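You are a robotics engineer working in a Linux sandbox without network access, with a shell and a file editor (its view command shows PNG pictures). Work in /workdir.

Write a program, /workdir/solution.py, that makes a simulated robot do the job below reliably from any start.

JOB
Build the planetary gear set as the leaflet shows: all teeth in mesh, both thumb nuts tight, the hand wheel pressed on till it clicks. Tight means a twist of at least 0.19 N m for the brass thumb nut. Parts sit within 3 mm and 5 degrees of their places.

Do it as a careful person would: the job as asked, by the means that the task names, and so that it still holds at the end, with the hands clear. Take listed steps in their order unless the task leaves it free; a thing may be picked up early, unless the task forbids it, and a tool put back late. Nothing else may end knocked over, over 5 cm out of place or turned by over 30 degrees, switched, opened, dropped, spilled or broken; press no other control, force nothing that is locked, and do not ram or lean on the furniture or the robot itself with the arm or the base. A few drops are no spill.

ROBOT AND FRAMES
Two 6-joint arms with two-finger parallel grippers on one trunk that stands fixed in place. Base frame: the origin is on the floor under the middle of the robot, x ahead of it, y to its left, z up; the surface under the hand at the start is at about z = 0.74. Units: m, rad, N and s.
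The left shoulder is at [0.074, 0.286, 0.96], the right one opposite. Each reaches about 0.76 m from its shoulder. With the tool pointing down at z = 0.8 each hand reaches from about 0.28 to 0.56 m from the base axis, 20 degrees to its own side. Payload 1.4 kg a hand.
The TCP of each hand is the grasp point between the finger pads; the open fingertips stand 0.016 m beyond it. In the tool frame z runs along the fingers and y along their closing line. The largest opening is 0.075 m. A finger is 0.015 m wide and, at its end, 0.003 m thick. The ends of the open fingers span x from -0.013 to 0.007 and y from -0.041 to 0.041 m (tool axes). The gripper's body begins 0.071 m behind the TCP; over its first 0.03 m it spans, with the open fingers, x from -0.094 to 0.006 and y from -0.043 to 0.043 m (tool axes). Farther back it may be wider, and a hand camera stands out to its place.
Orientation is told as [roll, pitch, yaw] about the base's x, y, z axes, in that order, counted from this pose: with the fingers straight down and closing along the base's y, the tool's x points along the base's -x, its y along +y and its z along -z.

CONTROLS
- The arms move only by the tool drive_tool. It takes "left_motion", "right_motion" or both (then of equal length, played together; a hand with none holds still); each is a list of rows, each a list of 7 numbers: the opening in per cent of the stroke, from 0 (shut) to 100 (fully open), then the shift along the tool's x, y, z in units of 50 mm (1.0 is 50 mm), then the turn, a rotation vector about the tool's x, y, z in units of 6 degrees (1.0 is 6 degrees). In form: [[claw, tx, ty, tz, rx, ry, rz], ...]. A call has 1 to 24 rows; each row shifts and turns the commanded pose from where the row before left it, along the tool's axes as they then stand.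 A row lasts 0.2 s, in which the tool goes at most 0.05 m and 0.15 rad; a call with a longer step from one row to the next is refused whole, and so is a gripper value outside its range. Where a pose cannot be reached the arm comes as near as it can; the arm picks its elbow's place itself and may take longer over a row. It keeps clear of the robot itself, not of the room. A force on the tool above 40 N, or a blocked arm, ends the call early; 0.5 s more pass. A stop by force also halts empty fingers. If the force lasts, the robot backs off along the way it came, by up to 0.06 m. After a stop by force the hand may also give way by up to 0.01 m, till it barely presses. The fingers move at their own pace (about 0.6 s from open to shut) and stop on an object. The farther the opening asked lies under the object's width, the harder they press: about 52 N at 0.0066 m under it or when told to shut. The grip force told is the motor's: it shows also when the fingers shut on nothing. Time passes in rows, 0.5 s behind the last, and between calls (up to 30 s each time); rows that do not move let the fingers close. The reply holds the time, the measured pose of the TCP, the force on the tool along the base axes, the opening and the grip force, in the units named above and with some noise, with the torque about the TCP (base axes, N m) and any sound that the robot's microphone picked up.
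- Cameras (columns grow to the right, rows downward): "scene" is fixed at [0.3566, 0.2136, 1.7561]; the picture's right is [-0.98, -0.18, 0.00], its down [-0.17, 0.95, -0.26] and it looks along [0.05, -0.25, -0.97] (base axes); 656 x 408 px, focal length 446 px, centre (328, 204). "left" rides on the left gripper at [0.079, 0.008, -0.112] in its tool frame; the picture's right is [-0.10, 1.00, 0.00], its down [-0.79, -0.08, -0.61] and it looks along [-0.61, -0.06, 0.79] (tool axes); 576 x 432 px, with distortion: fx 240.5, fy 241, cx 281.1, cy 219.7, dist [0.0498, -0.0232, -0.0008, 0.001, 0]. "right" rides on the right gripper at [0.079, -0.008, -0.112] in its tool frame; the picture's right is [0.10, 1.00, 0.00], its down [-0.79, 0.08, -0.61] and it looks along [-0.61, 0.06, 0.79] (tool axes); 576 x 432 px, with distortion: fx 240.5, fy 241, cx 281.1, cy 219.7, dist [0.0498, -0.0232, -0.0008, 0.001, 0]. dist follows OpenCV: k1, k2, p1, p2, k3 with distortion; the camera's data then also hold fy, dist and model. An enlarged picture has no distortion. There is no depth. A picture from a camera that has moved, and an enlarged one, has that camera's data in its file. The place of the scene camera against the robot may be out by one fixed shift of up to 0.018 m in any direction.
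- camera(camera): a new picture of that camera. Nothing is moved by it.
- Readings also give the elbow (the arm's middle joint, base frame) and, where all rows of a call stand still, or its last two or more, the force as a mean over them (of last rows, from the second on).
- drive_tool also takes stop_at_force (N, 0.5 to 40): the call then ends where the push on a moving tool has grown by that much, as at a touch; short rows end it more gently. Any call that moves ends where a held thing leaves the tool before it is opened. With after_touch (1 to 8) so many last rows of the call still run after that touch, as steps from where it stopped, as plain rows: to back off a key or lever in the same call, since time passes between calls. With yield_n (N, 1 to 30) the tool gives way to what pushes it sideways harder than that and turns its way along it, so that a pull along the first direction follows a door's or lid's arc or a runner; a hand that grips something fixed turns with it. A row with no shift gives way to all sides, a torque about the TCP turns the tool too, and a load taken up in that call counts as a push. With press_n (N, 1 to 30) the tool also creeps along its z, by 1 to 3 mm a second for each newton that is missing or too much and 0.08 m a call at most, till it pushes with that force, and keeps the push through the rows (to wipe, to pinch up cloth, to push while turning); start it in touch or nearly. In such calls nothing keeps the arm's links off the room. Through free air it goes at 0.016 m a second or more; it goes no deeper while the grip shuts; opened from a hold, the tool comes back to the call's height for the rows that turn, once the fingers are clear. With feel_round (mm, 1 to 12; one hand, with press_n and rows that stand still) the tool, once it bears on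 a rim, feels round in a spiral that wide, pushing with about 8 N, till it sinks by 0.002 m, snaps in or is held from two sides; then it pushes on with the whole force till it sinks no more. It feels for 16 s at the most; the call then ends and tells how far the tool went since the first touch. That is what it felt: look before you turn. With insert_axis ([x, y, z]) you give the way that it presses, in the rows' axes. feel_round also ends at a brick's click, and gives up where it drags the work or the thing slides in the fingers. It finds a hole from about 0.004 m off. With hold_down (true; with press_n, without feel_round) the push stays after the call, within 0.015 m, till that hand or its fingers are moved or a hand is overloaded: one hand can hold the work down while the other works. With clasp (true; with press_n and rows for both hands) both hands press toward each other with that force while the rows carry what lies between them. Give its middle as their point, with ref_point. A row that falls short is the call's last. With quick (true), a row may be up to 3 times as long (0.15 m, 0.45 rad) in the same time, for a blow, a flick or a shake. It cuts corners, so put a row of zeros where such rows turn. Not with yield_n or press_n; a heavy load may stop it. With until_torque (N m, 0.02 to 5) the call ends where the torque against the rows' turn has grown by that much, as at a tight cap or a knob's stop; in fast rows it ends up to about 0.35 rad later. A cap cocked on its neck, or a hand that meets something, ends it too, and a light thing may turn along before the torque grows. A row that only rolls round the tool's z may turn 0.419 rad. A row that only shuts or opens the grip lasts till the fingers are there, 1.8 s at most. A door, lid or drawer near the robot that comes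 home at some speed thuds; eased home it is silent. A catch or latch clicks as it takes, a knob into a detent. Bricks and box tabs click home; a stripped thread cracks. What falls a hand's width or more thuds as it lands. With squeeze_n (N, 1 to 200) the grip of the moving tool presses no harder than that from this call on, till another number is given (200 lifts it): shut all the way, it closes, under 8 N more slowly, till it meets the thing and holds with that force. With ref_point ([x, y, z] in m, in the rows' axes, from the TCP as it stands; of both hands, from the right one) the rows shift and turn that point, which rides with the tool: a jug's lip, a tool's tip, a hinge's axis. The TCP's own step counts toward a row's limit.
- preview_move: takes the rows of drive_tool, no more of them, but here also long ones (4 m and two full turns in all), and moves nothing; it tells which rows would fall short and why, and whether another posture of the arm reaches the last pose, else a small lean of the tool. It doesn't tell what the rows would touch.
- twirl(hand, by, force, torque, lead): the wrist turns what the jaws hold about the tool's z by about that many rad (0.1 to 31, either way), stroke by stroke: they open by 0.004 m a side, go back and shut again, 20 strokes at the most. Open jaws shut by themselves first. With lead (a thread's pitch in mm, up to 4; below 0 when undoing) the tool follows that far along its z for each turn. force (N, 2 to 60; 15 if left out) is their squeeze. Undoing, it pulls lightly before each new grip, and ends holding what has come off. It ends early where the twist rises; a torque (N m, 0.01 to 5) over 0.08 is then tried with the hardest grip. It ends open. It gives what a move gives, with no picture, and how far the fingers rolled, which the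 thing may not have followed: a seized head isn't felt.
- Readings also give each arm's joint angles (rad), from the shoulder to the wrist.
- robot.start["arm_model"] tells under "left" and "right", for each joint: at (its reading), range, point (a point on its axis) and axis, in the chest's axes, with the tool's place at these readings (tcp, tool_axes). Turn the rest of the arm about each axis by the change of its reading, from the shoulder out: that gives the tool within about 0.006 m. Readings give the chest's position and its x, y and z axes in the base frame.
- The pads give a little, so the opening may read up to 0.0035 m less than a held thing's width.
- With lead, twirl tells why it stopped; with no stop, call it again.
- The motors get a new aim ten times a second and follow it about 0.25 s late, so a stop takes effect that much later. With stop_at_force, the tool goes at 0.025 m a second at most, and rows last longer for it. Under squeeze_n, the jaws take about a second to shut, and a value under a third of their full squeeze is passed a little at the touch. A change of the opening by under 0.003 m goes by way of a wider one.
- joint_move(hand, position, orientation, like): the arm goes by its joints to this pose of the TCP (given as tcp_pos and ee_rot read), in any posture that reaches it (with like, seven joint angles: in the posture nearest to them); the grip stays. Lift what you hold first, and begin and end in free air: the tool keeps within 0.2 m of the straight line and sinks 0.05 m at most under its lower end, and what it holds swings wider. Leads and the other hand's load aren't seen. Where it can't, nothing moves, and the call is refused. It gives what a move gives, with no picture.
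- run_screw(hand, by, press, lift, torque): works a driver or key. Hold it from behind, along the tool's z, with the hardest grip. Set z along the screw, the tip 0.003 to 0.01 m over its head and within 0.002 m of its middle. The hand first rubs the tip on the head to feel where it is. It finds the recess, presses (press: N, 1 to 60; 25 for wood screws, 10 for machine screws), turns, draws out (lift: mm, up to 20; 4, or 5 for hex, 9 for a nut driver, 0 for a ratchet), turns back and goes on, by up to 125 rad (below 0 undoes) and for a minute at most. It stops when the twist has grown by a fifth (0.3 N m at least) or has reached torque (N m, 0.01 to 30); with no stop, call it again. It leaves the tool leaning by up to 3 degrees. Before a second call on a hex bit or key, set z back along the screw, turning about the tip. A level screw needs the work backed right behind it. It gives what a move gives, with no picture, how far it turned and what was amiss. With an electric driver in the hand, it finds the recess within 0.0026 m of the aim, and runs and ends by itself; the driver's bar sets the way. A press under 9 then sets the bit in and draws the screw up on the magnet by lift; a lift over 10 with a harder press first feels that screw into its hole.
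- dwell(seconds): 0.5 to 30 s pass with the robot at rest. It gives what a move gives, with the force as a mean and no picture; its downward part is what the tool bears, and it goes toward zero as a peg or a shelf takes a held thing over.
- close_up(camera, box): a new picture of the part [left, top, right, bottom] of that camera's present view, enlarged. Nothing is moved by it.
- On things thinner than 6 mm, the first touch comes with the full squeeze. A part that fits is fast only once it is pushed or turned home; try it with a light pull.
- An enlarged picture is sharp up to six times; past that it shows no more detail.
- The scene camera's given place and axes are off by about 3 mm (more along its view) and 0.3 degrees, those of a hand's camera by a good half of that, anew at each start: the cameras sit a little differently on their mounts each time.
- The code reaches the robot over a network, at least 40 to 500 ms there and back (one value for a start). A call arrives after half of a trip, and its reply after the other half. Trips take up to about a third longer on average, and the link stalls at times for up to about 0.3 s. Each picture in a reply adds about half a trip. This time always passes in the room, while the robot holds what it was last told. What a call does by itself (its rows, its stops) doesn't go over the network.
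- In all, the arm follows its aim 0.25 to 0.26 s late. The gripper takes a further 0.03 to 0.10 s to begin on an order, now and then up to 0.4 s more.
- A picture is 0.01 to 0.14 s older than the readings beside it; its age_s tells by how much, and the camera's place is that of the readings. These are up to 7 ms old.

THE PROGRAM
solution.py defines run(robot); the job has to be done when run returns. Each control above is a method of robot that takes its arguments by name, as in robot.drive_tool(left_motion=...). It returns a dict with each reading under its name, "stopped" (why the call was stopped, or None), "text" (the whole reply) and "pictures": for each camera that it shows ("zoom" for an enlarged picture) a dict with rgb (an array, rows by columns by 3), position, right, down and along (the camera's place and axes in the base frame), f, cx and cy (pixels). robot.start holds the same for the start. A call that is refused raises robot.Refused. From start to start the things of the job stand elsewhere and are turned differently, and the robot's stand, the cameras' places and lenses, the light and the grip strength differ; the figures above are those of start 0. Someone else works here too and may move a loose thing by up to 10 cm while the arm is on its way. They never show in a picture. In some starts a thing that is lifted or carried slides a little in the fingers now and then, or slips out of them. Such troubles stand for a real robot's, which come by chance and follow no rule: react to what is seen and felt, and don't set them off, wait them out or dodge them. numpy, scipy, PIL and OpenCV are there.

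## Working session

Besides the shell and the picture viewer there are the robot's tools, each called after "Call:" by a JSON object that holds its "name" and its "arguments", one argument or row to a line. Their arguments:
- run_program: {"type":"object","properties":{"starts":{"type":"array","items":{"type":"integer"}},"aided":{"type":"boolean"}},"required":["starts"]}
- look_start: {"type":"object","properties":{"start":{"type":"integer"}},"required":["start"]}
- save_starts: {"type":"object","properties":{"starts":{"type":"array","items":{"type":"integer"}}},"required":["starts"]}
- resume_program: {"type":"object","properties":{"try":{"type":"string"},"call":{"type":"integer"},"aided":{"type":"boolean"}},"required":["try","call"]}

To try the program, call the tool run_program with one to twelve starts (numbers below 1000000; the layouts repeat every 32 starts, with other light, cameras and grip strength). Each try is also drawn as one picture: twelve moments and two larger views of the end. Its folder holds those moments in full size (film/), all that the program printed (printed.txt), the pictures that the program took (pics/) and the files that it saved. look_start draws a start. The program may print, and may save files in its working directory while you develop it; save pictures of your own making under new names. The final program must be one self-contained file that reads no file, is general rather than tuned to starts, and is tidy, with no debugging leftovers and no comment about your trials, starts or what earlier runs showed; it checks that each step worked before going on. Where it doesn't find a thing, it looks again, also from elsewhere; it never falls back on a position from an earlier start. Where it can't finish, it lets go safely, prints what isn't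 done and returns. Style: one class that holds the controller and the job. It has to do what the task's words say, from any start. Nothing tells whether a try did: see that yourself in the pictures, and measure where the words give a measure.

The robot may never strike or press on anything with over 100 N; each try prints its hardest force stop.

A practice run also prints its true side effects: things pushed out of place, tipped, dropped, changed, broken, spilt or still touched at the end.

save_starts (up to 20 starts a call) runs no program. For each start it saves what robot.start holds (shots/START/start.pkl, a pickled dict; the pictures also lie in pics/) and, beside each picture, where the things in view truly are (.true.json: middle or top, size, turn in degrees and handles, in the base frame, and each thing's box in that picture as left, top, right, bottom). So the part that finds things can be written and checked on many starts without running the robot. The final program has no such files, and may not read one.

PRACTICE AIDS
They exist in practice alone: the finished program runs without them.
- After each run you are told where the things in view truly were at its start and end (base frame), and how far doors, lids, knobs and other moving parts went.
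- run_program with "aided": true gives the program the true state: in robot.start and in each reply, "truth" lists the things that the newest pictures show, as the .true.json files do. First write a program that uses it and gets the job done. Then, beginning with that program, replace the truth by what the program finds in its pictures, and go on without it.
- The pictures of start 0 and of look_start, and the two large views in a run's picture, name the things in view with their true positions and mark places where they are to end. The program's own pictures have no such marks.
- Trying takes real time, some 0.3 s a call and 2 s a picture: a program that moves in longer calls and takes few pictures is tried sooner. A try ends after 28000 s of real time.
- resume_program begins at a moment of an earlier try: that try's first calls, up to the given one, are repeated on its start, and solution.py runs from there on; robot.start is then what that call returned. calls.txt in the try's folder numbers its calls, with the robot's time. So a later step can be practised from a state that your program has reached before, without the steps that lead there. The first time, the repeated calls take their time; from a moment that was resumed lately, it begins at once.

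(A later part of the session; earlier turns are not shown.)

```bash
cd /workdir; cat src/d_dev.py src/cfg.py dev/go.sh src/mk.sh dev/plan.py dev/vw.py dev/sub.py dev/ctx.sh dev/log.sh dev/drift.py; nproc; ls dev
```

```text
# ======================================================================== DEV
import json as _json, pickle as _pk, sys as _sys, os as _os, time as _time, traceback as _tb, glob as _glob
np.set_printoptions(precision=1, suppress=True, linewidth=200)
_KINDS = [PLATE] + LEAFLET_ORDER + [HOOK]
class _P(_pk.Pickler):
    def persistent_id(s, o):
        for i, k in enumerate(_KINDS):
            if o is k or (isinstance(o, Record) and getattr(o, 'name', 0) == 'plate' and i == 0): return i
class _U(_pk.Unpickler):
    def persistent_load(s, i): return _KINDS[i]
def _mm(T): return f"({T[0,3]*1e3:.1f} {T[1,3]*1e3:.1f} {T[2,3]*1e3:.1f} yaw {heading(T)/DEG:.1f} lean {lean(T)/DEG:.1f})"
_DEV = Record(truth=None, n=0, views=[], times={})
_find, _fit, _make_view = find, fit, make_view
def make_view(picture, T, cast):
    v = _make_view(picture, T, cast); v.n = _DEV.n; v.cast = cast; v.pic = {k: x for k, x in picture.items() if k != 'rgb'}; return v
def _logview(tag, view, args):
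    _os.makedirs('v', exist_ok=True)
    with open(f'v/{view.n:03d}_{len(_DEV.views)}.pkl', 'wb') as f:
        _P(f).dump(dict(tag=tag, n=view.n, pic=view.pic, pose=view.pose, cast=view.cast, clear=np.packbits(view.clear > 0.5), shape=view.clear.shape, args=args))
    _DEV.views.append(0)
def find(view, thing, sigma, reach, others=()):
    r = _find(view, thing, sigma, reach, others); angles = None
    _logview('find', view, (thing, sigma, reach, angles, others, r))
    D = inv(thing.pose) @ r.pose
    print(f"   [{view.n}] {thing.kind.name} {r.share:.2f}/{r.count} d {(r.pose-thing.pose)[:3,3]*1e3} r {rotvec(D)/DEG} at {_mm(r.pose)}{_true(r)}")
    return r
def _true(r):
    try:
        c = apply(r.pose, [0, 0, r.kind.height / 2]); L = _DEV.truth if isinstance(_DEV.truth, list) else _DEV.truth['things']
        t = min((t for t in L if r.kind.name in t['name']), key=lambda t: np.linalg.norm(c - t['centre']))
        return f" TRUE {(t['centre'] - c) * 1e3} tilt {t['tilt']}"
    except Exception: return ''
class Dev(GearSetBuilder):
    def call(self, tool, **a):
        _DEV.n += 1
        t0, c0 = _time.time(), self.state.get('clock', 0)
        r = GearSetBuilder.call(self, tool, **a)
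        e = _DEV.times.setdefault(tool, [0, 0, 0]); e[0] += 1; e[1] += _time.time() - t0; e[2] += self.state.get('clock', 0) - c0
        t = r.get('text', '')
        if r.get('truth') and r.get('pictures'):
            _DEV.truth = r['truth']
            with open('truth.txt', 'a') as f: print(_json.dumps([_DEV.n, r.get('clock'), r['truth']]), file=f)
        if r.get('stopped') or any(w in t.lower() for w in ('sound', 'hear', 'click', 'thud', 'crack', 'short')): print(f"   [{_DEV.n}] !! {r.get('stopped')} | {[l for l in t.splitlines() if not l.startswith(('left_', 'right_', 'clock', 'chest'))]}")
        return r
    def save(self):
        with open(f'state_{_DEV.n:04d}.pkl', 'wb') as f:
            d = {k: v for k, v in self.__dict__.items() if k != 'robot' and not callable(v)}
            d['state'] = {k: v for k, v in d['state'].items() if k != 'pictures'}
            d['room'] = None if self.room is None else self.room.astype(np.float16)
            _P(f).dump(d)
    @classmethod
    def load(cls, robot, path):
        self = cls.__new__(cls); self.__dict__.update(_U(open(path, 'rb')).load()); self.robot = robot
        if self.room is not None: self.room = self.room.astype(np.float32)
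        for a in self.arms: a.adrift = getattr(a, 'adrift', False)
        for k, v in GearSetBuilder(robot).__dict__.items() if 'scene' in robot.start.get('pictures', {}) and 'left' in robot.start['pictures'] else (): self.__dict__.setdefault(k, v)
        _DEV.n = int(path[-8:-4]); return self
def _trace(name, show=lambda s, r, *a, **k: ''):
    f = getattr(GearSetBuilder, name)
    def g(self, *a, **k):
        t0 = _time.process_time(); n0 = _DEV.n
        r = f(self, *a, **k)
        print(f"[{n0}-{_DEV.n}] {name} {show(self, r, *a, **k)} cpu {_time.process_time()-t0:.1f}", flush=True); return r
    setattr(Dev, name, g)
_trace('survey', lambda s, r: _mm(s.plate.pose) + ' ' + ' '.join(f"{p.kind.name[:2]}({p.pose[0,3]*1e3:.0f},{p.pose[1,3]*1e3:.0f}|{p.score:.2f})" for p in s.loose))
_trace('calibrate_arm', lambda s, r, a: f"{a.name} base {a.errors[:3]*1e3} {a.errors[3:6]/DEG} q {a.errors[6:12]/DEG} sag {a.errors[12:15]/DEG} cam {a.errors[15:18]*1e3} {a.errors[18:]/DEG}")
_trace('pick', lambda s, r, p, t: f"{p.kind.name} {r.arm.name} tilt {180-lean(r.grasp)/DEG:.0f} cost {r.cost:.1f} w {s.width(r.arm)*1e3:.1f}")
_trace('settle', lambda s, r, a, T, **k: f"err {(s.where(a)-T)[:3,3]*1e3} {turn_between(s.where(a),T)/DEG:.1f} lead {s.lead(a)*1e3}")
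_trace('lower', lambda s, r, a, T, *x, **k: f"{r} err {(s.where(a)-T)[:3,3]*1e3} {turn_between(s.where(a),T)/DEG:.1f} lead {s.lead(a)*1e3} F {s.state[a.name+'_contact_force']}")
_trace('stroke', lambda s, r, a, n, k: f"{r} z {(s.where(a)-s.plate.pose@n.seat)[2,3]*1e3:.1f} est {(n.pose-n.seat)[2,3]*1e3:.1f} M {s.state[a.name+'_moment']} F {s.state[a.name+'_contact_force']}")
_trace('descend', lambda s, r, a, T, h: f"err {(s.where(a)-raised(T,h[-1]*MM))[:3,3]*1e3} {turn_between(s.where(a),T)/DEG:.1f} lead {s.lead(a)*1e3}")
_trace('insert', lambda s, r, a, seat: f"{a.load.kind.name} {a.load.key} elbow {joints_for(a,s.where(a))[2]:.2f} t {s.state['clock']}")
_trace('press_home', lambda s, r, a, c: f"F {s.state[a.name+'_contact_force']} w {s.width(a)*1e3:.1f}")
_trace('work_place', lambda s, r: _mm(r) + f" strain {s.strain(r):.2f}")
_trace('free_spot', lambda s, r, p, *a, **k: p.kind.name + ' ' + _mm(next(iter(r.values()))[1]))
_trace('drag', lambda s, r, t, k, d: f"{k.name} {d*1e3} {_mm(t.pose)}")
def run(robot):
    out, _sys.stdout = _sys.stdout, open('log.txt', 'w', buffering=1)
    cfg = {}
    exec(open('/workdir/src/cfg.py').read(), globals(), cfg)
    d = Dev.load(robot, cfg['STATE']) if cfg.get('STATE') else Dev(robot)
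    t0 = _time.time()
    try: cfg['main'](d)
    except Exception: _tb.print_exc(file=_sys.stdout); raise
    finally: _sys.stdout = out; print('fitted', len(d.fitted), 'troubles', d.troubles, 'MB', __import__('resource').getrusage(0).ru_maxrss // 1024, 'TIMES', {k: np.round(v).tolist() for k, v in _DEV.times.items()}, 'cpu', round(_time.process_time()), 'wall', round(_time.time() - t0), _time.strftime('%H:%M:%S', _time.gmtime(t0)))
STATE=None
def main(d):
    d.troubles=0
    for i in range(70):
        d.save(); print('STATE',_DEV.n,'t',d.state['clock'],_time.strftime('%H:%M:%S'))
        if _time.time()>1797964954: print('OUT OF TIME'); break
        try:
            if d.attempt(d.step): print('FINISHED'); break
        except Exception:
            _tb.print_exc(file=_sys.stdout); d.troubles+=3
        if d.troubles>=10: break
    d.save(); print('STATE',_DEV.n,'t',d.state['clock'])
#!/bin/sh
# go.sh RUN:START CALL STEPS MAXTROUBLES MINUTES
if [ "$1" = 0 ]; then S=None; else S="'/workdir/runs/$(printf %03d ${1%%:*})_start${1##*:}/state_$(printf %04d $2).pkl'"; fi
cat > /workdir/src/cfg.py <<EOT
STATE=$S
def main(d):
    d.troubles=0
    for i in range($3):
        d.save(); print('STATE',_DEV.n,'t',d.state['clock'],_time.strftime('%H:%M:%S'))
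        if _time.time()>$(( $(date +%s) + 60*${5:-70} )): print('OUT OF TIME'); break
        try:
            if d.attempt(d.step): print('FINISHED'); break
        except Exception:
            _tb.print_exc(file=_sys.stdout); d.troubles+=3
        if d.troubles>=${4:-4}: break
    d.save(); print('STATE',_DEV.n,'t',d.state['clock'])
EOT
sh /workdir/src/mk.sh
cd /workdir/src; cat a_base.py b_vision.py c_job.py > final.py; if [ "$1" = final ]; then cp final.py ../solution.py; else cat final.py d_dev.py > ../solution.py; fi; python3 -c "import ast;ast.parse(open('../solution.py').read())"
"""Offline check of the planner: ideal arms, true places, no pictures."""
import sys; sys.path.insert(0,'/workdir/dev')
from vw import *
import vw, time, traceback
NAMES={'gear plate':PLATE,'sun gear':SUN,'planet gear':PLANET,'ring gear':RING,'spacer sleeve':SLEEVE,'gear bridge':BRIDGE,'brass thumb nut':NUT,'hand wheel':WHEEL}
class Rob:
    class Refused(Exception): pass
def truth(s):
    for f in glob.glob(f'/workdir/shots/{s}/pics/*scene.true.json'):
        j=json.load(open(f)); L=j if isinstance(j,list) else j.get('things',j)
    out=[Record(kind=NAMES[t['name']],pose=spin(t['yaw']*DEG,[*t['centre'][:2],TABLE]),score=1) for t in L if t['name'] in NAMES]
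    for f in glob.glob(f'/workdir/shots/{s}/pics/*t.true.json'):
        j=json.load(open(f))
        for t in (j if isinstance(j,list) else j.get('things',j)):
            if t['name'] in NAMES and not any(o.kind is NAMES[t['name']] and np.hypot(*(o.pose[:2,3]-t['centre'][:2]))<0.005 for o in out):
                out.append(Record(kind=NAMES[t['name']],pose=spin(t['yaw']*DEG,[*t['centre'][:2],TABLE]),score=1))
    return out
class Sim(GearSetBuilder):
    def __init__(self,s,verbose=False,shift=(0,0)):
        r=Rob(); r.start=pickle.load(open(f'/workdir/shots/{s}/start.pkl','rb')); super().__init__(r)
        self.verbose=verbose; self.t=0; self.pics=0; self.notes=[]; self.acts=[]
        T=truth(s)
        for t in T: t.pose[:2,3]+=shift
        self.plate,=[t for t in T if t.kind is PLATE]; self.loose=[t for t in T if t.kind is not PLATE]
        pic=r.start['pictures']['scene']; v=make_view(pic,camera_pose(pic),0); v=make_view(pic,camera_pose(pic),colour_cast(v))
        mat=cv2.morphologyEx(overhead([v],'mat',TABLE),cv2.MORPH_OPEN,disc(0.003)); mat[(MAP_POINTS[...,0]>0.8)|(MAP_POINTS[...,1]>0.58)]=0
        _,labels,boxes,_=cv2.connectedComponentsWithStats(mat)
        patches=np.isin(labels,1+np.flatnonzero(boxes[1:,4]>0.1*boxes[1:,4].max()))
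        self.table=cv2.fillConvexPoly(np.zeros_like(mat),cv2.convexHull(cv2.findNonZero(np.uint8(patches))),1)
        free=self.table&(cv2.morphologyEx(mat,cv2.MORPH_CLOSE,disc(0.006))|(distances(footprints(self.things()))<0.035)|(MAP_POINTS[...,0]<0.56))
        self.room=distances(free==0); self.walls=cv2.morphologyEx(1-free,cv2.MORPH_OPEN,disc(0.02))*(MAP_POINTS[...,0]>0.56)*(np.abs(MAP_POINTS[...,1])<0.3)*cv2.dilate(self.table,disc(0.05))
        for a in self.arms: a.errors[0]=1e-9; a.real=a.command
        for k in LEAFLET_ORDER:
            while self.missing(k)>0: self.notes.append('unlisted '+k.name); self.loose.append(Record(kind=k,pose=spin(0,[0.4,0.45-0.05*len(self.notes),TABLE]),score=1))
    def call(self,tool,**a):
        self.t+=0.6
        rep=dict(stopped=None,text='heard: snap')
        for arm in self.arms:
            rows=a.get(arm.name+'_motion')
            if rows is None: continue
            H=heights([t for t in self.things() if t is not getattr(self,'dragging',0)])
            for r in rows:
                self.t+=0.2; r=np.array(r)
                assert np.linalg.norm(r[1:4])<=(3 if a.get('quick') else 1) and np.linalg.norm(r[4:])*6*DEG<=(0.45 if a.get('quick') else 0.15)
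                arm.real=arm.real@pose(r[1:4]*0.05,rot(*r[4:]*6*DEG))
                q=inverse(arm.base,arm.real)
                if ((q<JOINT_STOPS[0]-0.015)|(q>JOINT_STOPS[1]+0.015)).any(): self.notes.append(f'limit {arm.name} {q.round(2)} in {self.acts[-1:]}')
                P=apply(arm.real,np.vstack([arm.body,finger_points(self.width(arm) if arm.opening==0 else arm.opening)]))
                if (lookup(cv2.erode(self.walls,disc(0.004)),P)>0).any(): self.notes.append(f'wall {arm.name} in {self.acts[-1:]}')
                if (lookup(STAND,P)>P[:,2]).any(): self.notes.append(f'trunk {arm.name} {(P[(lookup(STAND,P)-P[:,2]).argmax()]*1e3).round()} in {self.acts[-1:]}')
                if arm.opening and arm.load is None and (lookup(H,P)>P[:,2]+MM).any(): self.notes.append(f'hit {arm.name} {(apply(inv(arm.real),P[(lookup(H,P)-P[:,2]).argmax()])*1e3).round()} w {arm.opening*1e3:.0f} z {arm.real[2,3]*1e3:.0f} by {(lookup(H,P)-P[:,2]).max()*1e3:.0f} in {self.acts[-1:]}')
            M=arm.real[:3,:3]@DOWN
            T=arm.real if not a.get('push_') else arm.real
            rep.update({arm.name+'_tcp_pos':T[:3,3],arm.name+'_ee_rot':[math.atan2(M[2,1],M[2,2]),-math.asin(M[2,0]),heading(M)],arm.name+'_gripper_width':arm.opening or self.gripw,arm.name+'_moment':[0,0,0]})
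        self.state.update(rep); self.clicks+=1; return rep
    def drive(self,arm,path,*a,push=0,**k): return super().drive(arm,path,*a,**k)
    def pair(self,*a):
        p=super().pair(*a)
        if p: self.gripw=p.width; self.last=p
        return p
    def survey(self): self.park(*self.arms); self.pics+=3; self.t+=2
    def see_plate(self,arm,reach=0.02): self.pics+=1; self.t+=0.3; return Record(kind=PLATE,pose=self.plate.pose)
    def see_part(self,arm,part,reach): self.pics+=1; self.t+=0.3
    def see_load(self,arm,needed=True): self.pics+=1; self.t+=0.3; return True
    def check_fitted(self,arm): self.pics+=2
    def look_from_above(self): pass
    def resync(self,arm): arm.adrift=False
    def tighten(self,nut):
        self.acts.append('tighten'); self.gripw=0.026; self.n=0; super().tighten(nut)
    def stroke(self,arm,nut,steps):
        super().stroke(arm,nut,steps); self.n+=steps*0.135; return self.n>40
    def pick(self,part,targets):
        self.acts.append(part.kind.name.split()[0]); p=super().pick(part,targets); self.acts[-1]+=f':{p.arm.name[0]}{p.key[2]}/{p.cost:.0f}'; return p
    def put_down(self,arm,place): super().put_down(arm,place); self.loose[-1].score=1; self.acts[-1]='('+self.acts[-1]+')'
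    def drag(self,*a):
        self.acts.append('DRAG'+a[1].name+str((a[2][:2]*1e3).round())); self.dragging=a[0]; super().drag(*a); self.dragging=0; self.acts[-1]+=f':{self.last.arm.name[0]}{self.last.key[2]}'
def trial(s,shift=(0,0)):
    d=Sim(s,shift=shift); t0=time.process_time(); res='LOOP'
    try:
        for i in range(40):
            if d.step(): res='ok'; break
    except RuntimeError as e: res='FAIL '+str(e)
    print(s,res,f't={d.t:.0f} pics={d.pics} cpu={time.process_time()-t0:.0f}',mm(d.plate.pose),' '.join(d.acts))
    seen=[]
    for n in d.notes:
        key=n.split()[0]+n.split(' in ')[-1]
        if key not in seen: seen.append(key); print('     ',n)
    sys.stdout.flush(); return d
if __name__=='__main__':
    for s in sys.argv[1:]: trial(int(s))
import sys, glob, json, pickle, os
sys.path.insert(0,'/workdir/dev')
from mont import mont
exec(open('/workdir/src/a_base.py').read()+open('/workdir/src/b_vision.py').read()+open('/workdir/src/c_job.py').read())
np.set_printoptions(precision=1, suppress=True, linewidth=200)
KINDS=[PLATE]+LEAFLET_ORDER+[HOOK]
class U(pickle.Unpickler):
    def persistent_load(s,i): return KINDS[i]
def rundir(run):
    r,_,s=str(run).partition(':'); return glob.glob(f'/workdir/runs/{int(r):03d}_start{s or "*"}')[0]
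_idx={}
def picture(run,pic):
    d=rundir(run)
    if d not in _idx: _idx[d]=[(f,json.load(open(f))) for f in sorted(glob.glob(d+'/pics/*_zoom.json'))]
    def dist(j): return abs(j['cx']-pic['cx'])+abs(j['cy']-pic['cy'])+abs(j['f']-pic['f'])+1e4*np.abs(np.array(j['position'])-pic['position']).sum()+1e4*np.abs(np.array(j['right'])-pic['right']).sum()+100*abs(j.get('age_s',0)-pic.get('age_s',0))
    f,j=min(_idx[d],key=lambda a:dist(a[1]))
    return cv2.imread(f[:-4]+'png')[...,::-1].copy()
def load(run,call,k=0):
    f=sorted(glob.glob(f'{rundir(run)}/v/{int(call):03d}_*.pkl'),key=lambda f:int(f.split('_')[-1][:-4]))[k]
    d=U(open(f,'rb')).load()
    rgb=picture(run,d['pic'])
    v=make_view({**d['pic'],'rgb':rgb},d['pose'],d['cast']); v.rgb=rgb
    v.clear=np.unpackbits(d['clear'])[:d['shape'][0]*d['shape'][1]].reshape(d['shape']).astype(np.float32)
    return v,d['args']
def state(run,n):
    s=GearSetBuilder.__new__(GearSetBuilder); s.__dict__.update(U(open(f'{rundir(run)}/state_{int(n):04d}.pkl','rb')).load())
    if s.room is not None: s.room=s.room.astype(np.float32)
    return s
def overlay(view,solids,T,scale=1.0,others=(),o=None,reach=0.4,mask=None):
    if o is None:
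        o=cv2.resize(cv2.cvtColor(view.rgb,cv2.COLOR_RGB2BGR),None,fx=scale,fy=scale,interpolation=cv2.INTER_CUBIC)
        cs,_=cv2.findContours(np.uint8(cv2.resize(view.clear,None,fx=scale,fy=scale)<0.5),cv2.RETR_LIST,cv2.CHAIN_APPROX_SIMPLE); cv2.drawContours(o,cs,-1,(0,255,255),1)
    m=measure(view,solids,T,reach*MM,mask,others)
    if m is None: return o
    for q,f,d,sc in zip(m.uv,m.found,m.miss,m.scale):
        cv2.circle(o,tuple(np.int32(((q+0.5)*scale-0.5)*16)),12,(255,255,255) if (f>0.1 and abs(d)<2.2*np.hypot(1e-4,0.35/sc)) else (255,0,255),-1,16,4)
    return o
def mm(T): return f"({T[0,3]*1e3:.1f} {T[1,3]*1e3:.1f} {T[2,3]*1e3:.1f} yaw {heading(T)/DEG:.1f} lean {lean(T)/DEG:.1f})"
def shape_fit(views,Ts,make,g,free,reaches=(0.8,0.6,0.5,0.4,0.4),others=None,sig=(5,5,0.05,0.1,0.1,10),Gs=None):
    g=dict(g); Ts=list(Ts); n=len(views); T0=list(Gs or Ts); others=others or [()]*n
    K=1/(np.array(sig)*np.repeat([MM,DEG],3))**2
    for reach in reaches:
        model=make(g); alts=[make({**g,k:g[k]+0.001}) for k in free]; D=[]
        for v,T,G,o in zip(views,Ts,T0,others):
            m=measure(v,model,T,reach*MM,None,o); eye=apply(inv(T),v.pose[:3,3]); P=contour(model,eye)[0]
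            idx=np.array([np.argmin(((P-p)**2).sum(1)) for p in m.P])
            B=np.array([((Pa[idx]-m.P)*m.normal).sum(1)/0.001 if len(Pa:=contour(a,eye)[0])==len(P) else 0*m.miss for a in alts]).T
            b=inv(T)@G; D.append((np.c_[m.normal,np.cross(m.P,m.normal),B],m,np.r_[b[:3,3],rotvec(b)]))
        x=np.zeros(6*n+len(free))
        for it in range(6):
            H=np.diag(np.r_[np.tile(K,n),np.ones(len(free))*4.]); bb=np.r_[np.concatenate([K*d[2] for d in D]),np.zeros(len(free))]; rs=[]
            for i,(J,m,_) in enumerate(D):
                I=np.r_[6*i:6*i+6,6*n:len(x)]; r=m.miss-J@x[I]
                w=m.found*m.weight/(1+(r/(0.5*reach*MM))**2)**2/(1e-4)**2/8; rs.append(np.abs(r[m.found>0.3]))
                H[np.ix_(I,I)]+=J.T@(J*w[:,None]); bb[I]+=J.T@(w*m.miss)
            x=np.linalg.solve(H,bb)
        Ts=[T@twist(x[6*i:6*i+6]) for i,T in enumerate(Ts)]
        for k,v in zip(free,x[6*n:]): g[k]+=v
    sd=np.sqrt(np.diag(np.linalg.inv(H)))[6*n:]
    print('median res mm',np.round(np.median(np.concatenate(rs))*1e3,3),' '.join(f'{k}={g[k]:.2f}({s:.2f})' for k,s in zip(free,sd)))
    return Ts,g
def on_table(v,T,z=TABLE):
    e=v.pose[:3,3]; p=T[:3,3]; return level(pose(e+(p-e)*(z-e[2])/(p[2]-e[2]),T[:3,:3]))
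if __name__=='__main__':
    run,cols,scale=sys.argv[1],int(sys.argv[2]),float(sys.argv[3]); ims=[]; labs=[]
    for a in sys.argv[4:]:
        c,_,k=a.partition('.'); v,(thing,sigma,reach,angles,others,r)=load(run,c,int(k or 0))
        ims.append(overlay(v,r.kind.solids,r.pose,scale,others)); labs.append(f'{a} {r.share:.2f}/{r.count}')
    mont(ims,'/workdir/pics/m.png',cols,1.0,labs)
def sub(f,a,b,n=1):
    s=open(f).read(); assert s.count(a)>=1,(f,a); assert n!=1 or s.count(a)==1,('many',f,a); open(f,'w').write(s.replace(a,b))
A,B,C,D=['/workdir/src/%s.py'%n for n in('a_base','b_vision','c_job','d_dev')]
#!/bin/sh
# ctx.sh RUN START FROM TO : log lines between two call numbers
awk -v a=$3 -v b=$4 '{ if (match($0,/\[[0-9]+/) && RSTART<6) n=substr($0,RSTART+1,RLENGTH-1)+0; if (n>=a && n<=b) print }' /workdir/runs/$(printf %03d $1)_start$2/log.txt | sed 's/ cpu .*//; s/ joints allow.*//' | cut -c1-${5:-175}
#!/bin/sh
# log.sh RUN START : condensed log
d=/workdir/runs/$(printf %03d $1)_start$2; f=$d/log.txt; [ -f $f ] || f=$d/printed.txt
grep -v -E "^   \[[0-9]+\] .* (0\.[789]|1\.0)[0-9]/|survey|settle|^STATE|check .* (0\.[789]|1\.0|0\.0 0)|   END" $f | sed 's/ cpu .*//' | cut -c1-${3:-170}
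import sys,re,glob,numpy as np
for d in sorted(glob.glob(f'/workdir/runs/{int(sys.argv[1]):03d}_start*')):
    try: L=open(d+'/log.txt').read().splitlines()
    except Exception: continue
    cur=None; out=[]; first=None; n=0; last=None; stops=0
    for l in L:
        m=re.search(r'\] plate .* at \((\S+) (\S+) \S+ yaw (\S+)',l)
        if m:
            last=np.array([float(x) for x in m.groups()])
            if cur=='done':
                out.append(f'{n} strokes {stops} stops centre {(last-first)[:2].round()} turn {((last-first)[2]+180)%360-180:.0f}'); cur=None; n=0; stops=0
        if 'torque grew' in l: stops+=1
        if 'stroke' in l:
            if n==0: first=last
            n+=1
            if 'True' in l: cur='done'
    if n: out.append(f'OPEN {n} strokes centre {(last-first)[:2].round()} turn {((last-first)[2]+180)%360-180:.0f}')
    print(d.split('_')[-1],' | '.join(out))
2
__pycache__
bench.py
cal0.py
cal0_left.pkl
cal0_right.pkl
ctx.sh
dbg.py
drift.py
geo.py
go.sh
kin.py
lib.py
log.sh
mont.py
plan.py
show.py
slides.py
src_before_r20
src_r20
src_r23
src_r24
stand.py
sub.py
vis.py
vw.py
```

```bash
cd /workdir; python3 dev/drift.py 24; python3 dev/drift.py 23; grep -n "stroke\|settle\|\] plate" runs/024_start6/log.txt | tail -75 | cut -c1-190
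```

```text
start1 13 strokes 1 stops centre [30. 24.] turn -26 | 13 strokes 1 stops centre [ 0. -0.] turn -1
start12 13 strokes 1 stops centre [-18. -13.] turn 4 | 13 strokes 1 stops centre [15.  6.] turn -17
start14 13 strokes 1 stops centre [ 39. -44.] turn -31
start15 13 strokes 1 stops centre [-4. -3.] turn -3 | 2 strokes 1 stops centre [ 47. -29.] turn -75
start34 13 strokes 1 stops centre [ 3. -2.] turn 0 | 13 strokes 2 stops centre [5. 4.] turn 2
start35 13 strokes 1 stops centre [-7. -2.] turn -1 | 13 strokes 1 stops centre [ 12. -28.] turn 13
start37 13 strokes 1 stops centre [ 4. -0.] turn -2 | 13 strokes 1 stops centre [-2.  2.] turn 1
start39 13 strokes 1 stops centre [ 48. -50.] turn -37
start42 13 strokes 1 stops centre [ 43. -76.] turn -47 | OPEN 55 strokes centre [21. 12.] turn -8
start43 13 strokes 1 stops centre [12. -4.] turn -6 | 13 strokes 1 stops centre [5. 8.] turn -6
start6 13 strokes 1 stops centre [  59. -104.] turn -65
start8 13 strokes 1 stops centre [ 52. -25.] turn -31 | 13 strokes 1 stops centre [3. 4.] turn -1
start0 
start1 
start11 
start4 
start7 
102:   [218] plate 0.88/549 d [0.6 0.1 1.1] r [ 0.3 -0.1 -0. ] at (401.9 21.4 741.1 yaw 99.0 lean 0.3) TRUE [-1.  11.7 -1.1] tilt 0
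106:   [229] plate 0.84/565 d [-0.8  1.   0.6] r [-0.  -0.4  0.1] at (401.1 22.4 740.6 yaw 99.2 lean 0.4) TRUE [-0.1 10.8 -0.6] tilt 0
114:[240-242] settle err [ 0.   0.2 -1.2] 0.3 lead [-0.5 -0.8 -2.1] cpu 0.0
118:   [248] plate 0.81/638 d [ 1.  -0.4  1. ] r [ 0.2  0.1 -0. ] at (402.1 22.0 741.0 yaw 99.1 lean 0.2) TRUE [-1.2 11.  -1. ] tilt 0
120:   [251] plate 0.82/586 d [ 0.4 -0.7  0.7] r [ 0.2  0.1 -0.2] at (402.5 21.2 740.7 yaw 99.0 lean 0.2) TRUE [-1.6 11.7 -0.7] tilt 0
124:   [262] plate 0.82/678 d [-0.4  0.6  1.2] r [0.2 0.1 0.1] at (402.1 21.9 741.2 yaw 99.1 lean 0.2) TRUE [-1.2 11.  -1.2] tilt 0
133:[274-276] settle err [-0.3  0.5 -0.4] 0.2 lead [ 0.5 -2.7 -3.2] cpu 0.0
137:   [282] plate 0.86/664 d [-0.1 -0.3  0.4] r [-0.1 -0.2 -0. ] at (402.0 21.6 740.4 yaw 99.0 lean 0.2) TRUE [-1.  11.5 -0.4] tilt 0
139:   [285] plate 0.86/667 d [ 0.2 -0.4  0.1] r [-0.  -0.2  0. ] at (402.3 21.2 740.1 yaw 99.1 lean 0.2) TRUE [-1.2 12.  -0.1] tilt 0
143:   [297] plate 0.88/783 d [-0.7  1.2  0.6] r [-0.  -0.3  0.2] at (401.5 22.3 740.6 yaw 99.3 lean 0.3) TRUE [-0.5 10.8 -0.6] tilt 0
160:[325-328] settle err [ 1.  -0.1 -0.3] 0.2 lead [ 0.5 -2.9 -0.3] cpu 0.0
164:   [334] plate 0.87/716 d [ 1.  -0.9  0.8] r [-0.   0.1 -0. ] at (402.5 21.4 740.8 yaw 99.2 lean 0.1) TRUE [-1.5 11.5 -0.8] tilt 0
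166:   [337] plate 0.86/670 d [ 0.1 -0.1  0.2] r [-0.  -0.2  0.2] at (402.7 21.3 740.2 yaw 99.4 lean 0.2) TRUE [-1.7 11.8 -0.2] tilt 0
170:   [347] plate 0.86/701 d [-0.6  0.1  0.6] r [ 0.   0.2 -0.2] at (402.1 21.4 740.6 yaw 99.2 lean 0.2) TRUE [-1.1 11.5 -0.6] tilt 0
181:[358-360] settle err [ 0.  -0.   0.1] 0.3 lead [-0.6 -3.3 -1.9] cpu 0.0
185:   [366] plate 0.84/446 d [-0.8 -0.   0.6] r [ 0.2  0.  -0.1] at (401.3 21.3 740.6 yaw 99.1 lean 0.2) TRUE [-0.4 11.6 -0.6] tilt 0
187:   [369] plate 0.80/432 d [-0.1 -0.6  0.5] r [ 0.2  0.  -0.1] at (401.2 20.8 740.5 yaw 99.0 lean 0.2) TRUE [-0.3 12.2 -0.5] tilt 0
191:   [387] plate 0.82/414 d [1.1 1.4 0.6] r [0.2 0.  0.3] at (402.2 22.2 740.6 yaw 99.3 lean 0.2) TRUE [-1.4 10.8 -0.6] tilt 0
203:[398-401] settle err [ 0.2 -0.1 -1.1] 0.6 lead [-0.9  1.  -2.9] cpu 0.0
207:   [407] plate 0.84/372 d [-1.  -0.9  0.5] r [0.4 0.5 0.1] at (401.2 21.3 740.5 yaw 99.4 lean 0.6) TRUE [-0.4 11.4 -0.5] tilt 0
209:   [410] plate 0.83/356 d [ 0.7 -0.7  0.9] r [ 0.4  0.1 -0.2] at (401.8 20.6 740.9 yaw 99.1 lean 0.4) TRUE [-1.  12.3 -0.9] tilt 0
213:   [424] plate 0.81/443 d [-0.9  1.1  1.1] r [0.2 0.  0.1] at (401.0 21.6 741.1 yaw 99.2 lean 0.2) TRUE [-0.  11.3 -1.1] tilt 0
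226:[436-439] settle err [ 1.2 -1.4 -0.4] 0.3 lead [ 0.5 -2.3 -0.3] cpu 0.0
230:   [445] plate 0.82/258 d [ 1.2 -0.2  1.4] r [ 0.2 -0.1 -0.1] at (402.1 21.4 741.4 yaw 99.1 lean 0.2) TRUE [-1.2 11.6 -1.4] tilt 0
232:   [448] plate 0.80/258 d [-0.  -0.8  1.3] r [ 0.2 -0.  -0.1] at (402.1 20.6 741.3 yaw 99.0 lean 0.2) TRUE [-1.2 12.4 -1.3] tilt 0
236:   [460] plate 0.77/639 d [0.  1.  1.1] r [ 0.2 -0.   0.1] at (402.2 21.7 741.1 yaw 99.1 lean 0.2) TRUE [-1.3 11.3 -1.1] tilt 0
250:[471-474] settle err [-0.8 -0.1 -1. ] 0.2 lead [ 1.1  1.3 -1.1] cpu 0.0
254:   [480] plate 0.81/799 d [-1.4  0.8 -0.4] r [ 0.5 -0.3  0.3] at (400.7 22.4 739.6 yaw 99.4 lean 0.5) TRUE [ 0.  10.7  0.4] tilt 0
256:   [483] plate 0.81/780 d [-0.   0.3 -0.9] r [ 0.6 -0.3 -0.1] at (400.7 22.7 739.1 yaw 99.3 lean 0.7) TRUE [-0.  10.4  1. ] tilt 0
260:   [497] plate 0.82/702 d [-0.  -0.4  0.1] r [ 0.5 -0.2 -0.1] at (400.7 22.3 740.1 yaw 99.2 lean 0.5) TRUE [ 0.  10.8 -0.1] tilt 0
273:   [507] plate 0.81/690 d [-0.3  0.7 -1.3] r [ 0.2 -0.7 -0.3] at (400.3 23.0 738.7 yaw 99.0 lean 0.7) TRUE [ 0.5 10.3  1.3] tilt 0
274:   [509] plate 0.86/711 d [-0.5  0.  -1.1] r [ 0.6 -0.6  0.1] at (399.9 23.1 738.9 yaw 99.0 lean 0.8) TRUE [ 0.8 10.2  1.1] tilt 0
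275:[509-512] settle err [-0.2  0.4 -0.2] 0.5 lead [1.6 1.6 1.2] cpu 0.0
276:[513-514] stroke False z 25.8 est 5.5 M [-0.42, 0.38, 0.03] F [4.2, 1.3, 3.8] cpu 0.0
277:   [519] plate 0.80/702 d [ 8.2 -5.9  0.9] r [-0.4 -0.1 -3.4] at (408.1 17.1 740.9 yaw 95.6 lean 0.4) TRUE [-1.9 11.9 -0.9] tilt 0
278:[519-522] settle err [1.1 1.  1. ] 0.6 lead [ 3.  -0.6  1.4] cpu 0.0
279:[523-524] stroke False z 25.7 est 5.0 M [-0.18, 0.15, 0.0] F [1.2, 1.2, 3.0] cpu 0.0
280:   [529] plate 0.83/697 d [ 4.5 -2.2 -0.2] r [ 0.4 -0.5 -4.1] at (412.6 14.9 739.8 yaw 91.5 lean 0.7) TRUE [ 0.2 10.3  0.2] tilt 0
281:[529-531] settle err [ 0.1 -0.4  0.4] 0.7 lead [5.5 1.7 5.8] cpu 0.0
282:[532-533] stroke False z 25.4 est 4.5 M [-0.48, 0.49, 0.06] F [5.1, 1.4, 5.4] cpu 0.1
283:   [538] plate 0.81/791 d [ 9.1 -8.9  1. ] r [ 0.2 -0.2 -5.4] at (421.7 6.1 741.0 yaw 86.1 lean 0.3) TRUE [-0.8 13.  -1. ] tilt 0
284:[538-541] settle err [0.4 0.9 1.2] 0.6 lead [4.2 0.3 0.4] cpu 0.0
285:[542-543] stroke False z 24.4 est 4.0 M [-0.32, 0.17, 0.03] F [2.3, 1.4, 5.6] cpu 0.0
286:   [548] plate 0.83/770 d [ 5.6 -5.8  1.1] r [ 0.1 -0.1 -4.5] at (427.3 0.2 741.1 yaw 81.6 lean 0.2) TRUE [-0.3 12.8 -1.1] tilt 0
287:[548-550] settle err [-0.2  0.4 -0.8] 0.6 lead [4.8 1.4 6.5] cpu 0.0
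288:[551-552] stroke False z 23.3 est 3.5 M [-0.44, 0.35, 0.07] F [3.2, 1.0, 4.0] cpu 0.0
289:   [557] plate 0.82/791 d [ 10.6 -12.1   0.9] r [ 0.1 -0.  -8.1] at (437.9 -11.8 740.9 yaw 73.5 lean 0.1) TRUE [-0.9 12.8 -0.9] tilt 0
290:[557-560] settle err [0.4 0.4 1. ] 0.9 lead [5.1 2.2 5.4] cpu 0.0
291:[561-562] stroke False z 23.3 est 3.0 M [-0.41, 0.15, 0.03] F [-0.8, 0.7, 5.0] cpu 0.0
292:   [567] plate 0.83/831 d [ 6.4 -9.7  0.7] r [ 0.2 -0.1 -6.1] at (444.3 -21.5 740.7 yaw 67.4 lean 0.3) TRUE [-1.4 12.6 -0.7] tilt 0
293:[567-570] settle err [0.9 0.7 0.7] 0.8 lead [4.1 0.3 2.5] cpu 0.0
294:[571-572] stroke False z 22.5 est 2.5 M [-0.39, 0.3, 0.04] F [2.0, 1.8, 5.4] cpu 0.0
295:   [577] plate 0.84/870 d [ 3.7 -6.8  0.8] r [ 0.2 -0.1 -4.6] at (448.0 -28.3 740.8 yaw 62.8 lean 0.2) TRUE [-0.  12.3 -0.8] tilt 0
296:[577-579] settle err [0.  0.2 0.4] 0.7 lead [6.9 2.  5.8] cpu 0.0
297:[580-581] stroke False z 22.1 est 2.0 M [-0.35, 0.36, 0.05] F [3.8, 1.0, 5.8] cpu 0.0
298:   [586] plate 0.87/817 d [  7.3 -15.    0.6] r [ 0.4 -0.1 -8.3] at (455.3 -43.3 740.6 yaw 54.5 lean 0.4) TRUE [-0.4 12.4 -0.6] tilt 0
299:[586-589] settle err [-0.5  0.  -0.5] 0.9 lead [6.1 2.2 7. ] cpu 0.0
300:[590-591] stroke False z 20.3 est 1.6 M [-0.49, 0.14, 0.05] F [0.5, 1.6, 4.0] cpu 0.0
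301:   [596] plate 0.76/690 d [ 1.9 -8.1  0.6] r [ 0.3 -0.1 -3.9] at (457.1 -51.3 740.6 yaw 50.6 lean 0.4) TRUE [-0.3 12.5 -0.6] tilt 0
302:[596-599] settle err [0.7 0.6 0.7] 0.9 lead [6.7 2.2 4.8] cpu 0.0
303:[600-601] stroke False z 21.7 est 1.1 M [-0.32, 0.28, 0.03] F [2.4, 0.7, 6.7] cpu 0.0
304:   [606] plate 0.73/678 d [ 2.1 -7.9  0.6] r [ 0.4 -0.1 -4.4] at (459.3 -59.2 740.6 yaw 46.2 lean 0.4) TRUE [-0.4 12.4 -0.6] tilt 0
305:[606-609] settle err [-0.1  0.3 -0.2] 0.9 lead [6.4 2.5 5.8] cpu 0.0
306:[610-611] stroke False z 19.8 est 0.6 M [-0.4, 0.33, 0.06] F [2.7, 1.4, 6.2] cpu 0.0
307:   [616] plate 0.75/653 d [ 0.7 -6.6  0.3] r [ 0.5 -0.  -3.2] at (460.0 -65.8 740.3 yaw 43.0 lean 0.5) TRUE [-0.2 12.  -0.3] tilt 0
308:[616-619] settle err [-0.4  0.9  0.6] 0.9 lead [7.3 4.3 4.8] cpu 0.0
309:[620-621] stroke False z 20.2 est 0.1 M [-0.48, 0.09, 0.11] F [0.1, 0.8, 5.3] cpu 0.0
310:   [626] plate 0.72/646 d [-2.5 -0.9  0.3] r [ 0.6  0.1 -2.6] at (457.4 -66.7 740.3 yaw 40.4 lean 0.6) TRUE [ 0.3 11.9 -0.3] tilt 0
311:[626-629] settle err [0.3 0.2 1.5] 0.8 lead [7.6 4.8 6.1] cpu 0.0
313:[630-652] stroke True z 19.8 est 0.0 M [0.17, 0.02, 0.27] F [0.7, -1.6, 8.5] cpu 0.1
314:   [656] plate 0.79/399 d [  1.7 -13.7   0.6] r [ 0.2  0.2 -6. ] at (459.2 -80.4 740.6 yaw 34.4 lean 0.3) TRUE [-0.3 11.4 -0.6] tilt 0
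329:[668-670] settle err [ 0.3  0.  -0.1] 0.2 lead [-0.9  0.5 -1.6] cpu 0.0
333:   [676] plate 0.89/424 d [ 0.1  0.3 -0. ] r [ 0.3 -0.1 -0.1] at (459.2 -80.1 740.0 yaw 34.3 lean 0.3) TRUE [-0.3 11.3  0. ] tilt 0
335:   [679] plate 0.89/433 d [-0.1 -0.1 -0. ] r [ 0.3 -0.1  0. ] at (459.1 -80.2 740.0 yaw 34.3 lean 0.3) TRUE [-0.2 11.4  0. ] tilt 0
339:   [689] plate 0.92/443 d [ 0.5 -0.9  0.1] r [ 0.3 -0.1 -0.1] at (459.6 -81.1 740.1 yaw 34.2 lean 0.3) TRUE [-0.6 12.3 -0.1] tilt 0
```

```bash
cd /workdir; grep -n "def stroke" -A34 dev/src_r23/c_job.py; ls runs | tr '\n' ' '; df -h /workdir | tail -1
```

```text
614:    def stroke(self, arm, nut, steps):
615-        """Turns the gripped nut clockwise, slowly once it draws up. Returns whether it is tight."""
616-        axis, start = pose((self.plate.pose @ nut.pose)[:3, 3]), self.where(arm)
617-
618-        def turned(angle):
619-            return axis @ spin(-angle, [0, 0, -PITCH * angle / math.tau]) @ inv(axis) @ start
620-
621-        end, tight = steps * 0.135, False
622-        reply = self.drive(arm, [turned(a) for a in np.linspace(0, end, steps + 1)], push=3, until_torque=0.1)
623-        angle = wrap(heading(start) - heading(self.where(arm)) - end / 2) + end / 2
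624-        if reply["stopped"] or reply[arm.name + "_moment"][2] > 0.1:
625-            while angle < end and not tight:
626-                twist_read = self.state[arm.name + "_moment"][2]
627-                angle = min(end, angle + (0.12 if twist_read < TIGHT / 2 else 0.05))
628-                reply = self.drive(arm, [turned(angle)], push=3 + 15 * max(twist_read, 0))
629-                tight = reply[arm.name + "_moment"][2] > TIGHT - 0.03 and self.torque(arm) > TIGHT
630-                print("    creep", round(angle, 2), reply[arm.name + "_moment"], reply[arm.name + "_contact_force"])
631-        nut.pose[2, 3] = max(nut.seat[2, 3], nut.pose[2, 3] - PITCH * angle / math.tau)
632-        return tight
633-
634-    def tighten(self, nut):
635-        """Runs a nut down its post, stroke by stroke, till it is tight."""
636-        arm = min(self.arms, key=lambda arm: radius(arm, self.plate.pose @ nut.pose))
637-        width = NUT.handles[0][1]
638-        arm.opening = width + 0.01
639-        self.travel(arm, self.aloft(arm, self.arc(arm, nut)[0]))
640-        self.see_plate(arm)
641-        self.drive(arm, [raised(self.arc(arm, nut)[0], 0.012)], pace=0.01, rest=1)
642-        for _ in range(18):
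643-            self.see_plate(arm)
644-            arc = self.arc(arm, nut)
645-            self.settle(arm, arc[0])
646-            self.set_jaws(arm, 0)
647-            if abs(self.width(arm) - width) > 4 * MM:
648-                raise RuntimeError("the fingers did not close on the thumb nut")
002_start0 003_start0 004_start0 005_start0 006_start0 007_start0 008_start0 009_start0 010_start0 011_start0 012_start0 013_start0 014_start0 015_start0 016_start0 017_start0 018_start0 019_start1 019_start3 019_start4 019_start5 020_start0 020_start1 020_start10 020_start11 020_start2 020_start3 020_start4 020_start5 020_start7 020_start9 021_start0 021_start3 021_start9 023_start0 023_start1 023_start11 023_start4 023_start7 024_start1 024_start12 024_start14 024_start15 024_start34 024_start35 024_start37 024_start39 024_start42 024_start43 024_start6 024_start8 /dev/vda        252G  6.1G   76G   8% /
```

```bash
cd /workdir; for s in 1 12 14 15 34 35 37 39 42 43 6 8; do echo "== $s"; grep "stroke" runs/024_start$s/log.txt | head -26 | sed 's/.* M \[\(.*\)\] F \[\(.*\)\] cpu.*/\1/' | awk -F', ' '{a=(NR>13)?2:1; x[a]+=$1;y[a]+=$2;z[a]+=$3;n[a]++} END{for(a=1;a<=2;a++) if(n[a]) printf "M %.2f %.2f %.2f | ", x[a]/n[a],y[a]/n[a],z[a]/n[a]; print ""}'; done
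```

```text
== 1
M -0.08 -0.06 0.06 | M 0.01 -0.19 0.06 | 
== 12
M -0.06 -0.11 0.05 | M -0.02 -0.08 0.05 | 
== 14
M -0.19 0.09 0.06 | 
== 15
M 0.03 -0.06 0.05 | M 0.11 0.00 0.15 | 
== 34
M 0.03 0.05 0.06 | M 0.04 0.04 0.05 | 
== 35
M 0.15 0.04 0.06 | M -0.05 0.12 0.04 | 
== 37
M 0.09 -0.02 0.06 | M 0.01 0.23 0.06 | 
== 39
M -0.01 0.08 0.06 | 
== 42
M -0.01 0.08 0.06 | M 0.09 0.05 0.00 | 
== 43
M -0.12 0.23 0.07 | M 0.02 -0.34 0.06 | 
== 6
M -0.35 0.25 0.06 | 
== 8
M -0.25 0.15 0.05 | M 0.10 0.15 0.05 | 
```

```bash
cd /workdir; grep -h -B3 -A2 "left the tool" runs/02[0-4]_start*/log.txt | cut -c1-200 | head -60; grep -c "left the tool" runs/02[0-4]_start*/log.txt | grep -v ":0"; grep -l "lost its hold" runs/0*/log.txt runs/0*/printed.txt 2>/dev/null
```

```text
   [439] spacer sleeve 0.34/21 d [ 3.3 -0.8  0.1] r [-1.6  0.7 -0. ] at (304.8 160.2 816.2 yaw -30.1 lean 1.7) TRUE [2.9 1.5 0.9] tilt 1
TROUBLE: the spacer sleeve cannot be made out in the fingers
STATE 441 t 712.0 14:25:22
   [442] !! stopped in row 9 (left hand): the held thing left the tool; the commanded pose is now the measured one | ["left joints allow a turn about the tool's z of: [2.094, -2.094]", 'stopped in row
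TROUBLE: the left arm fell short (stopped in row 9 (left hand): the held thing left the tool; the commanded pose is now the measured one)
STATE 444 t 716.4 14:25:27
[444-448] survey (346.8 50.8 740.0 yaw 5.1 lean 0.0) th(567,227|1.00) ha(562,32|0.99) th(606,137|0.99) sp(360,265|0.79) br(301,218|0.75) cpu 0.9
--
[523-527] lower left 20.7 err [ 3.8  2.3 20.7] 0.6 lead [-3.3  0.2 -4.9] F [-0.8, -1.8, 1.5] cpu 0.0
TROUBLE: the planet gear does not go on
STATE 530 t 843.8 16:40:22
   [532] !! stopped in row 7 (right hand): the held thing left the tool; the commanded pose is now the measured one | ["right joints allow a turn about the tool's z of: [2.094, -2.269]", 'stopped in r
TROUBLE: the right arm fell short (stopped in row 7 (right hand): the held thing left the tool; the commanded pose is now the measured one)
STATE 534 t 853.5 16:40:35
[534-540] survey (344.6 50.8 740.0 yaw 4.7 lean 0.0) pl(583,-98|1.00) th(567,227|1.00) pl(361,-115|0.99) ha(562,32|0.99) th(606,137|0.99) ri(549,418|0.97) sp(314,493|0.87) sp(360,265|0.79) br(301,218|
--
[669-670] settle err [ 0.5 -0.1  0.9] 0.3 lead [-2.1  1.3 -2.2] cpu 0.0
A step has failed: the left hand has lost its hold.
STATE 672 t 1146.1 18:03:26
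   [673] !! stopped in row 1 (left hand): the held thing left the tool; the commanded pose is now the measured one | ["left joints allow a turn about the tool's z of: [1.92, -2.094]", 'stopped in row 
A step has failed: the left hand has lost its hold.
STATE 673 t 1147.2 18:03:27
--
[143-146] settle err [ 1.6 -0.1 -1.4] 0.1 lead [-1.   0.9 -1.3] cpu 0.0
   [149] sun gear 0.93/204 d [0.6 0.9 0.3] r [ 0.1 -1.  -0.3] at (360.4 241.4 758.1 yaw -30.4 lean 0.6) TRUE [ 6.8 -5.5  0.1] tilt 0
[138-149] pick sun gear left tilt 0 cost 0.0 w 13.5 cpu 0.9
   [150] !! stopped in row 8 (left hand): the held thing left the tool; the commanded pose is now the measured one | ["left joints allow a turn about the tool's z of: [2.094, -2.094]", 'stopped in row
A step has failed: the left hand has lost its hold.
STATE 150 t 268.2 17:28:09
runs/020_start1/log.txt:2
runs/023_start1/log.txt:2
runs/024_start1/log.txt:1
runs/024_start14/log.txt:1
runs/024_start1/log.txt
runs/024_start14/log.txt
```

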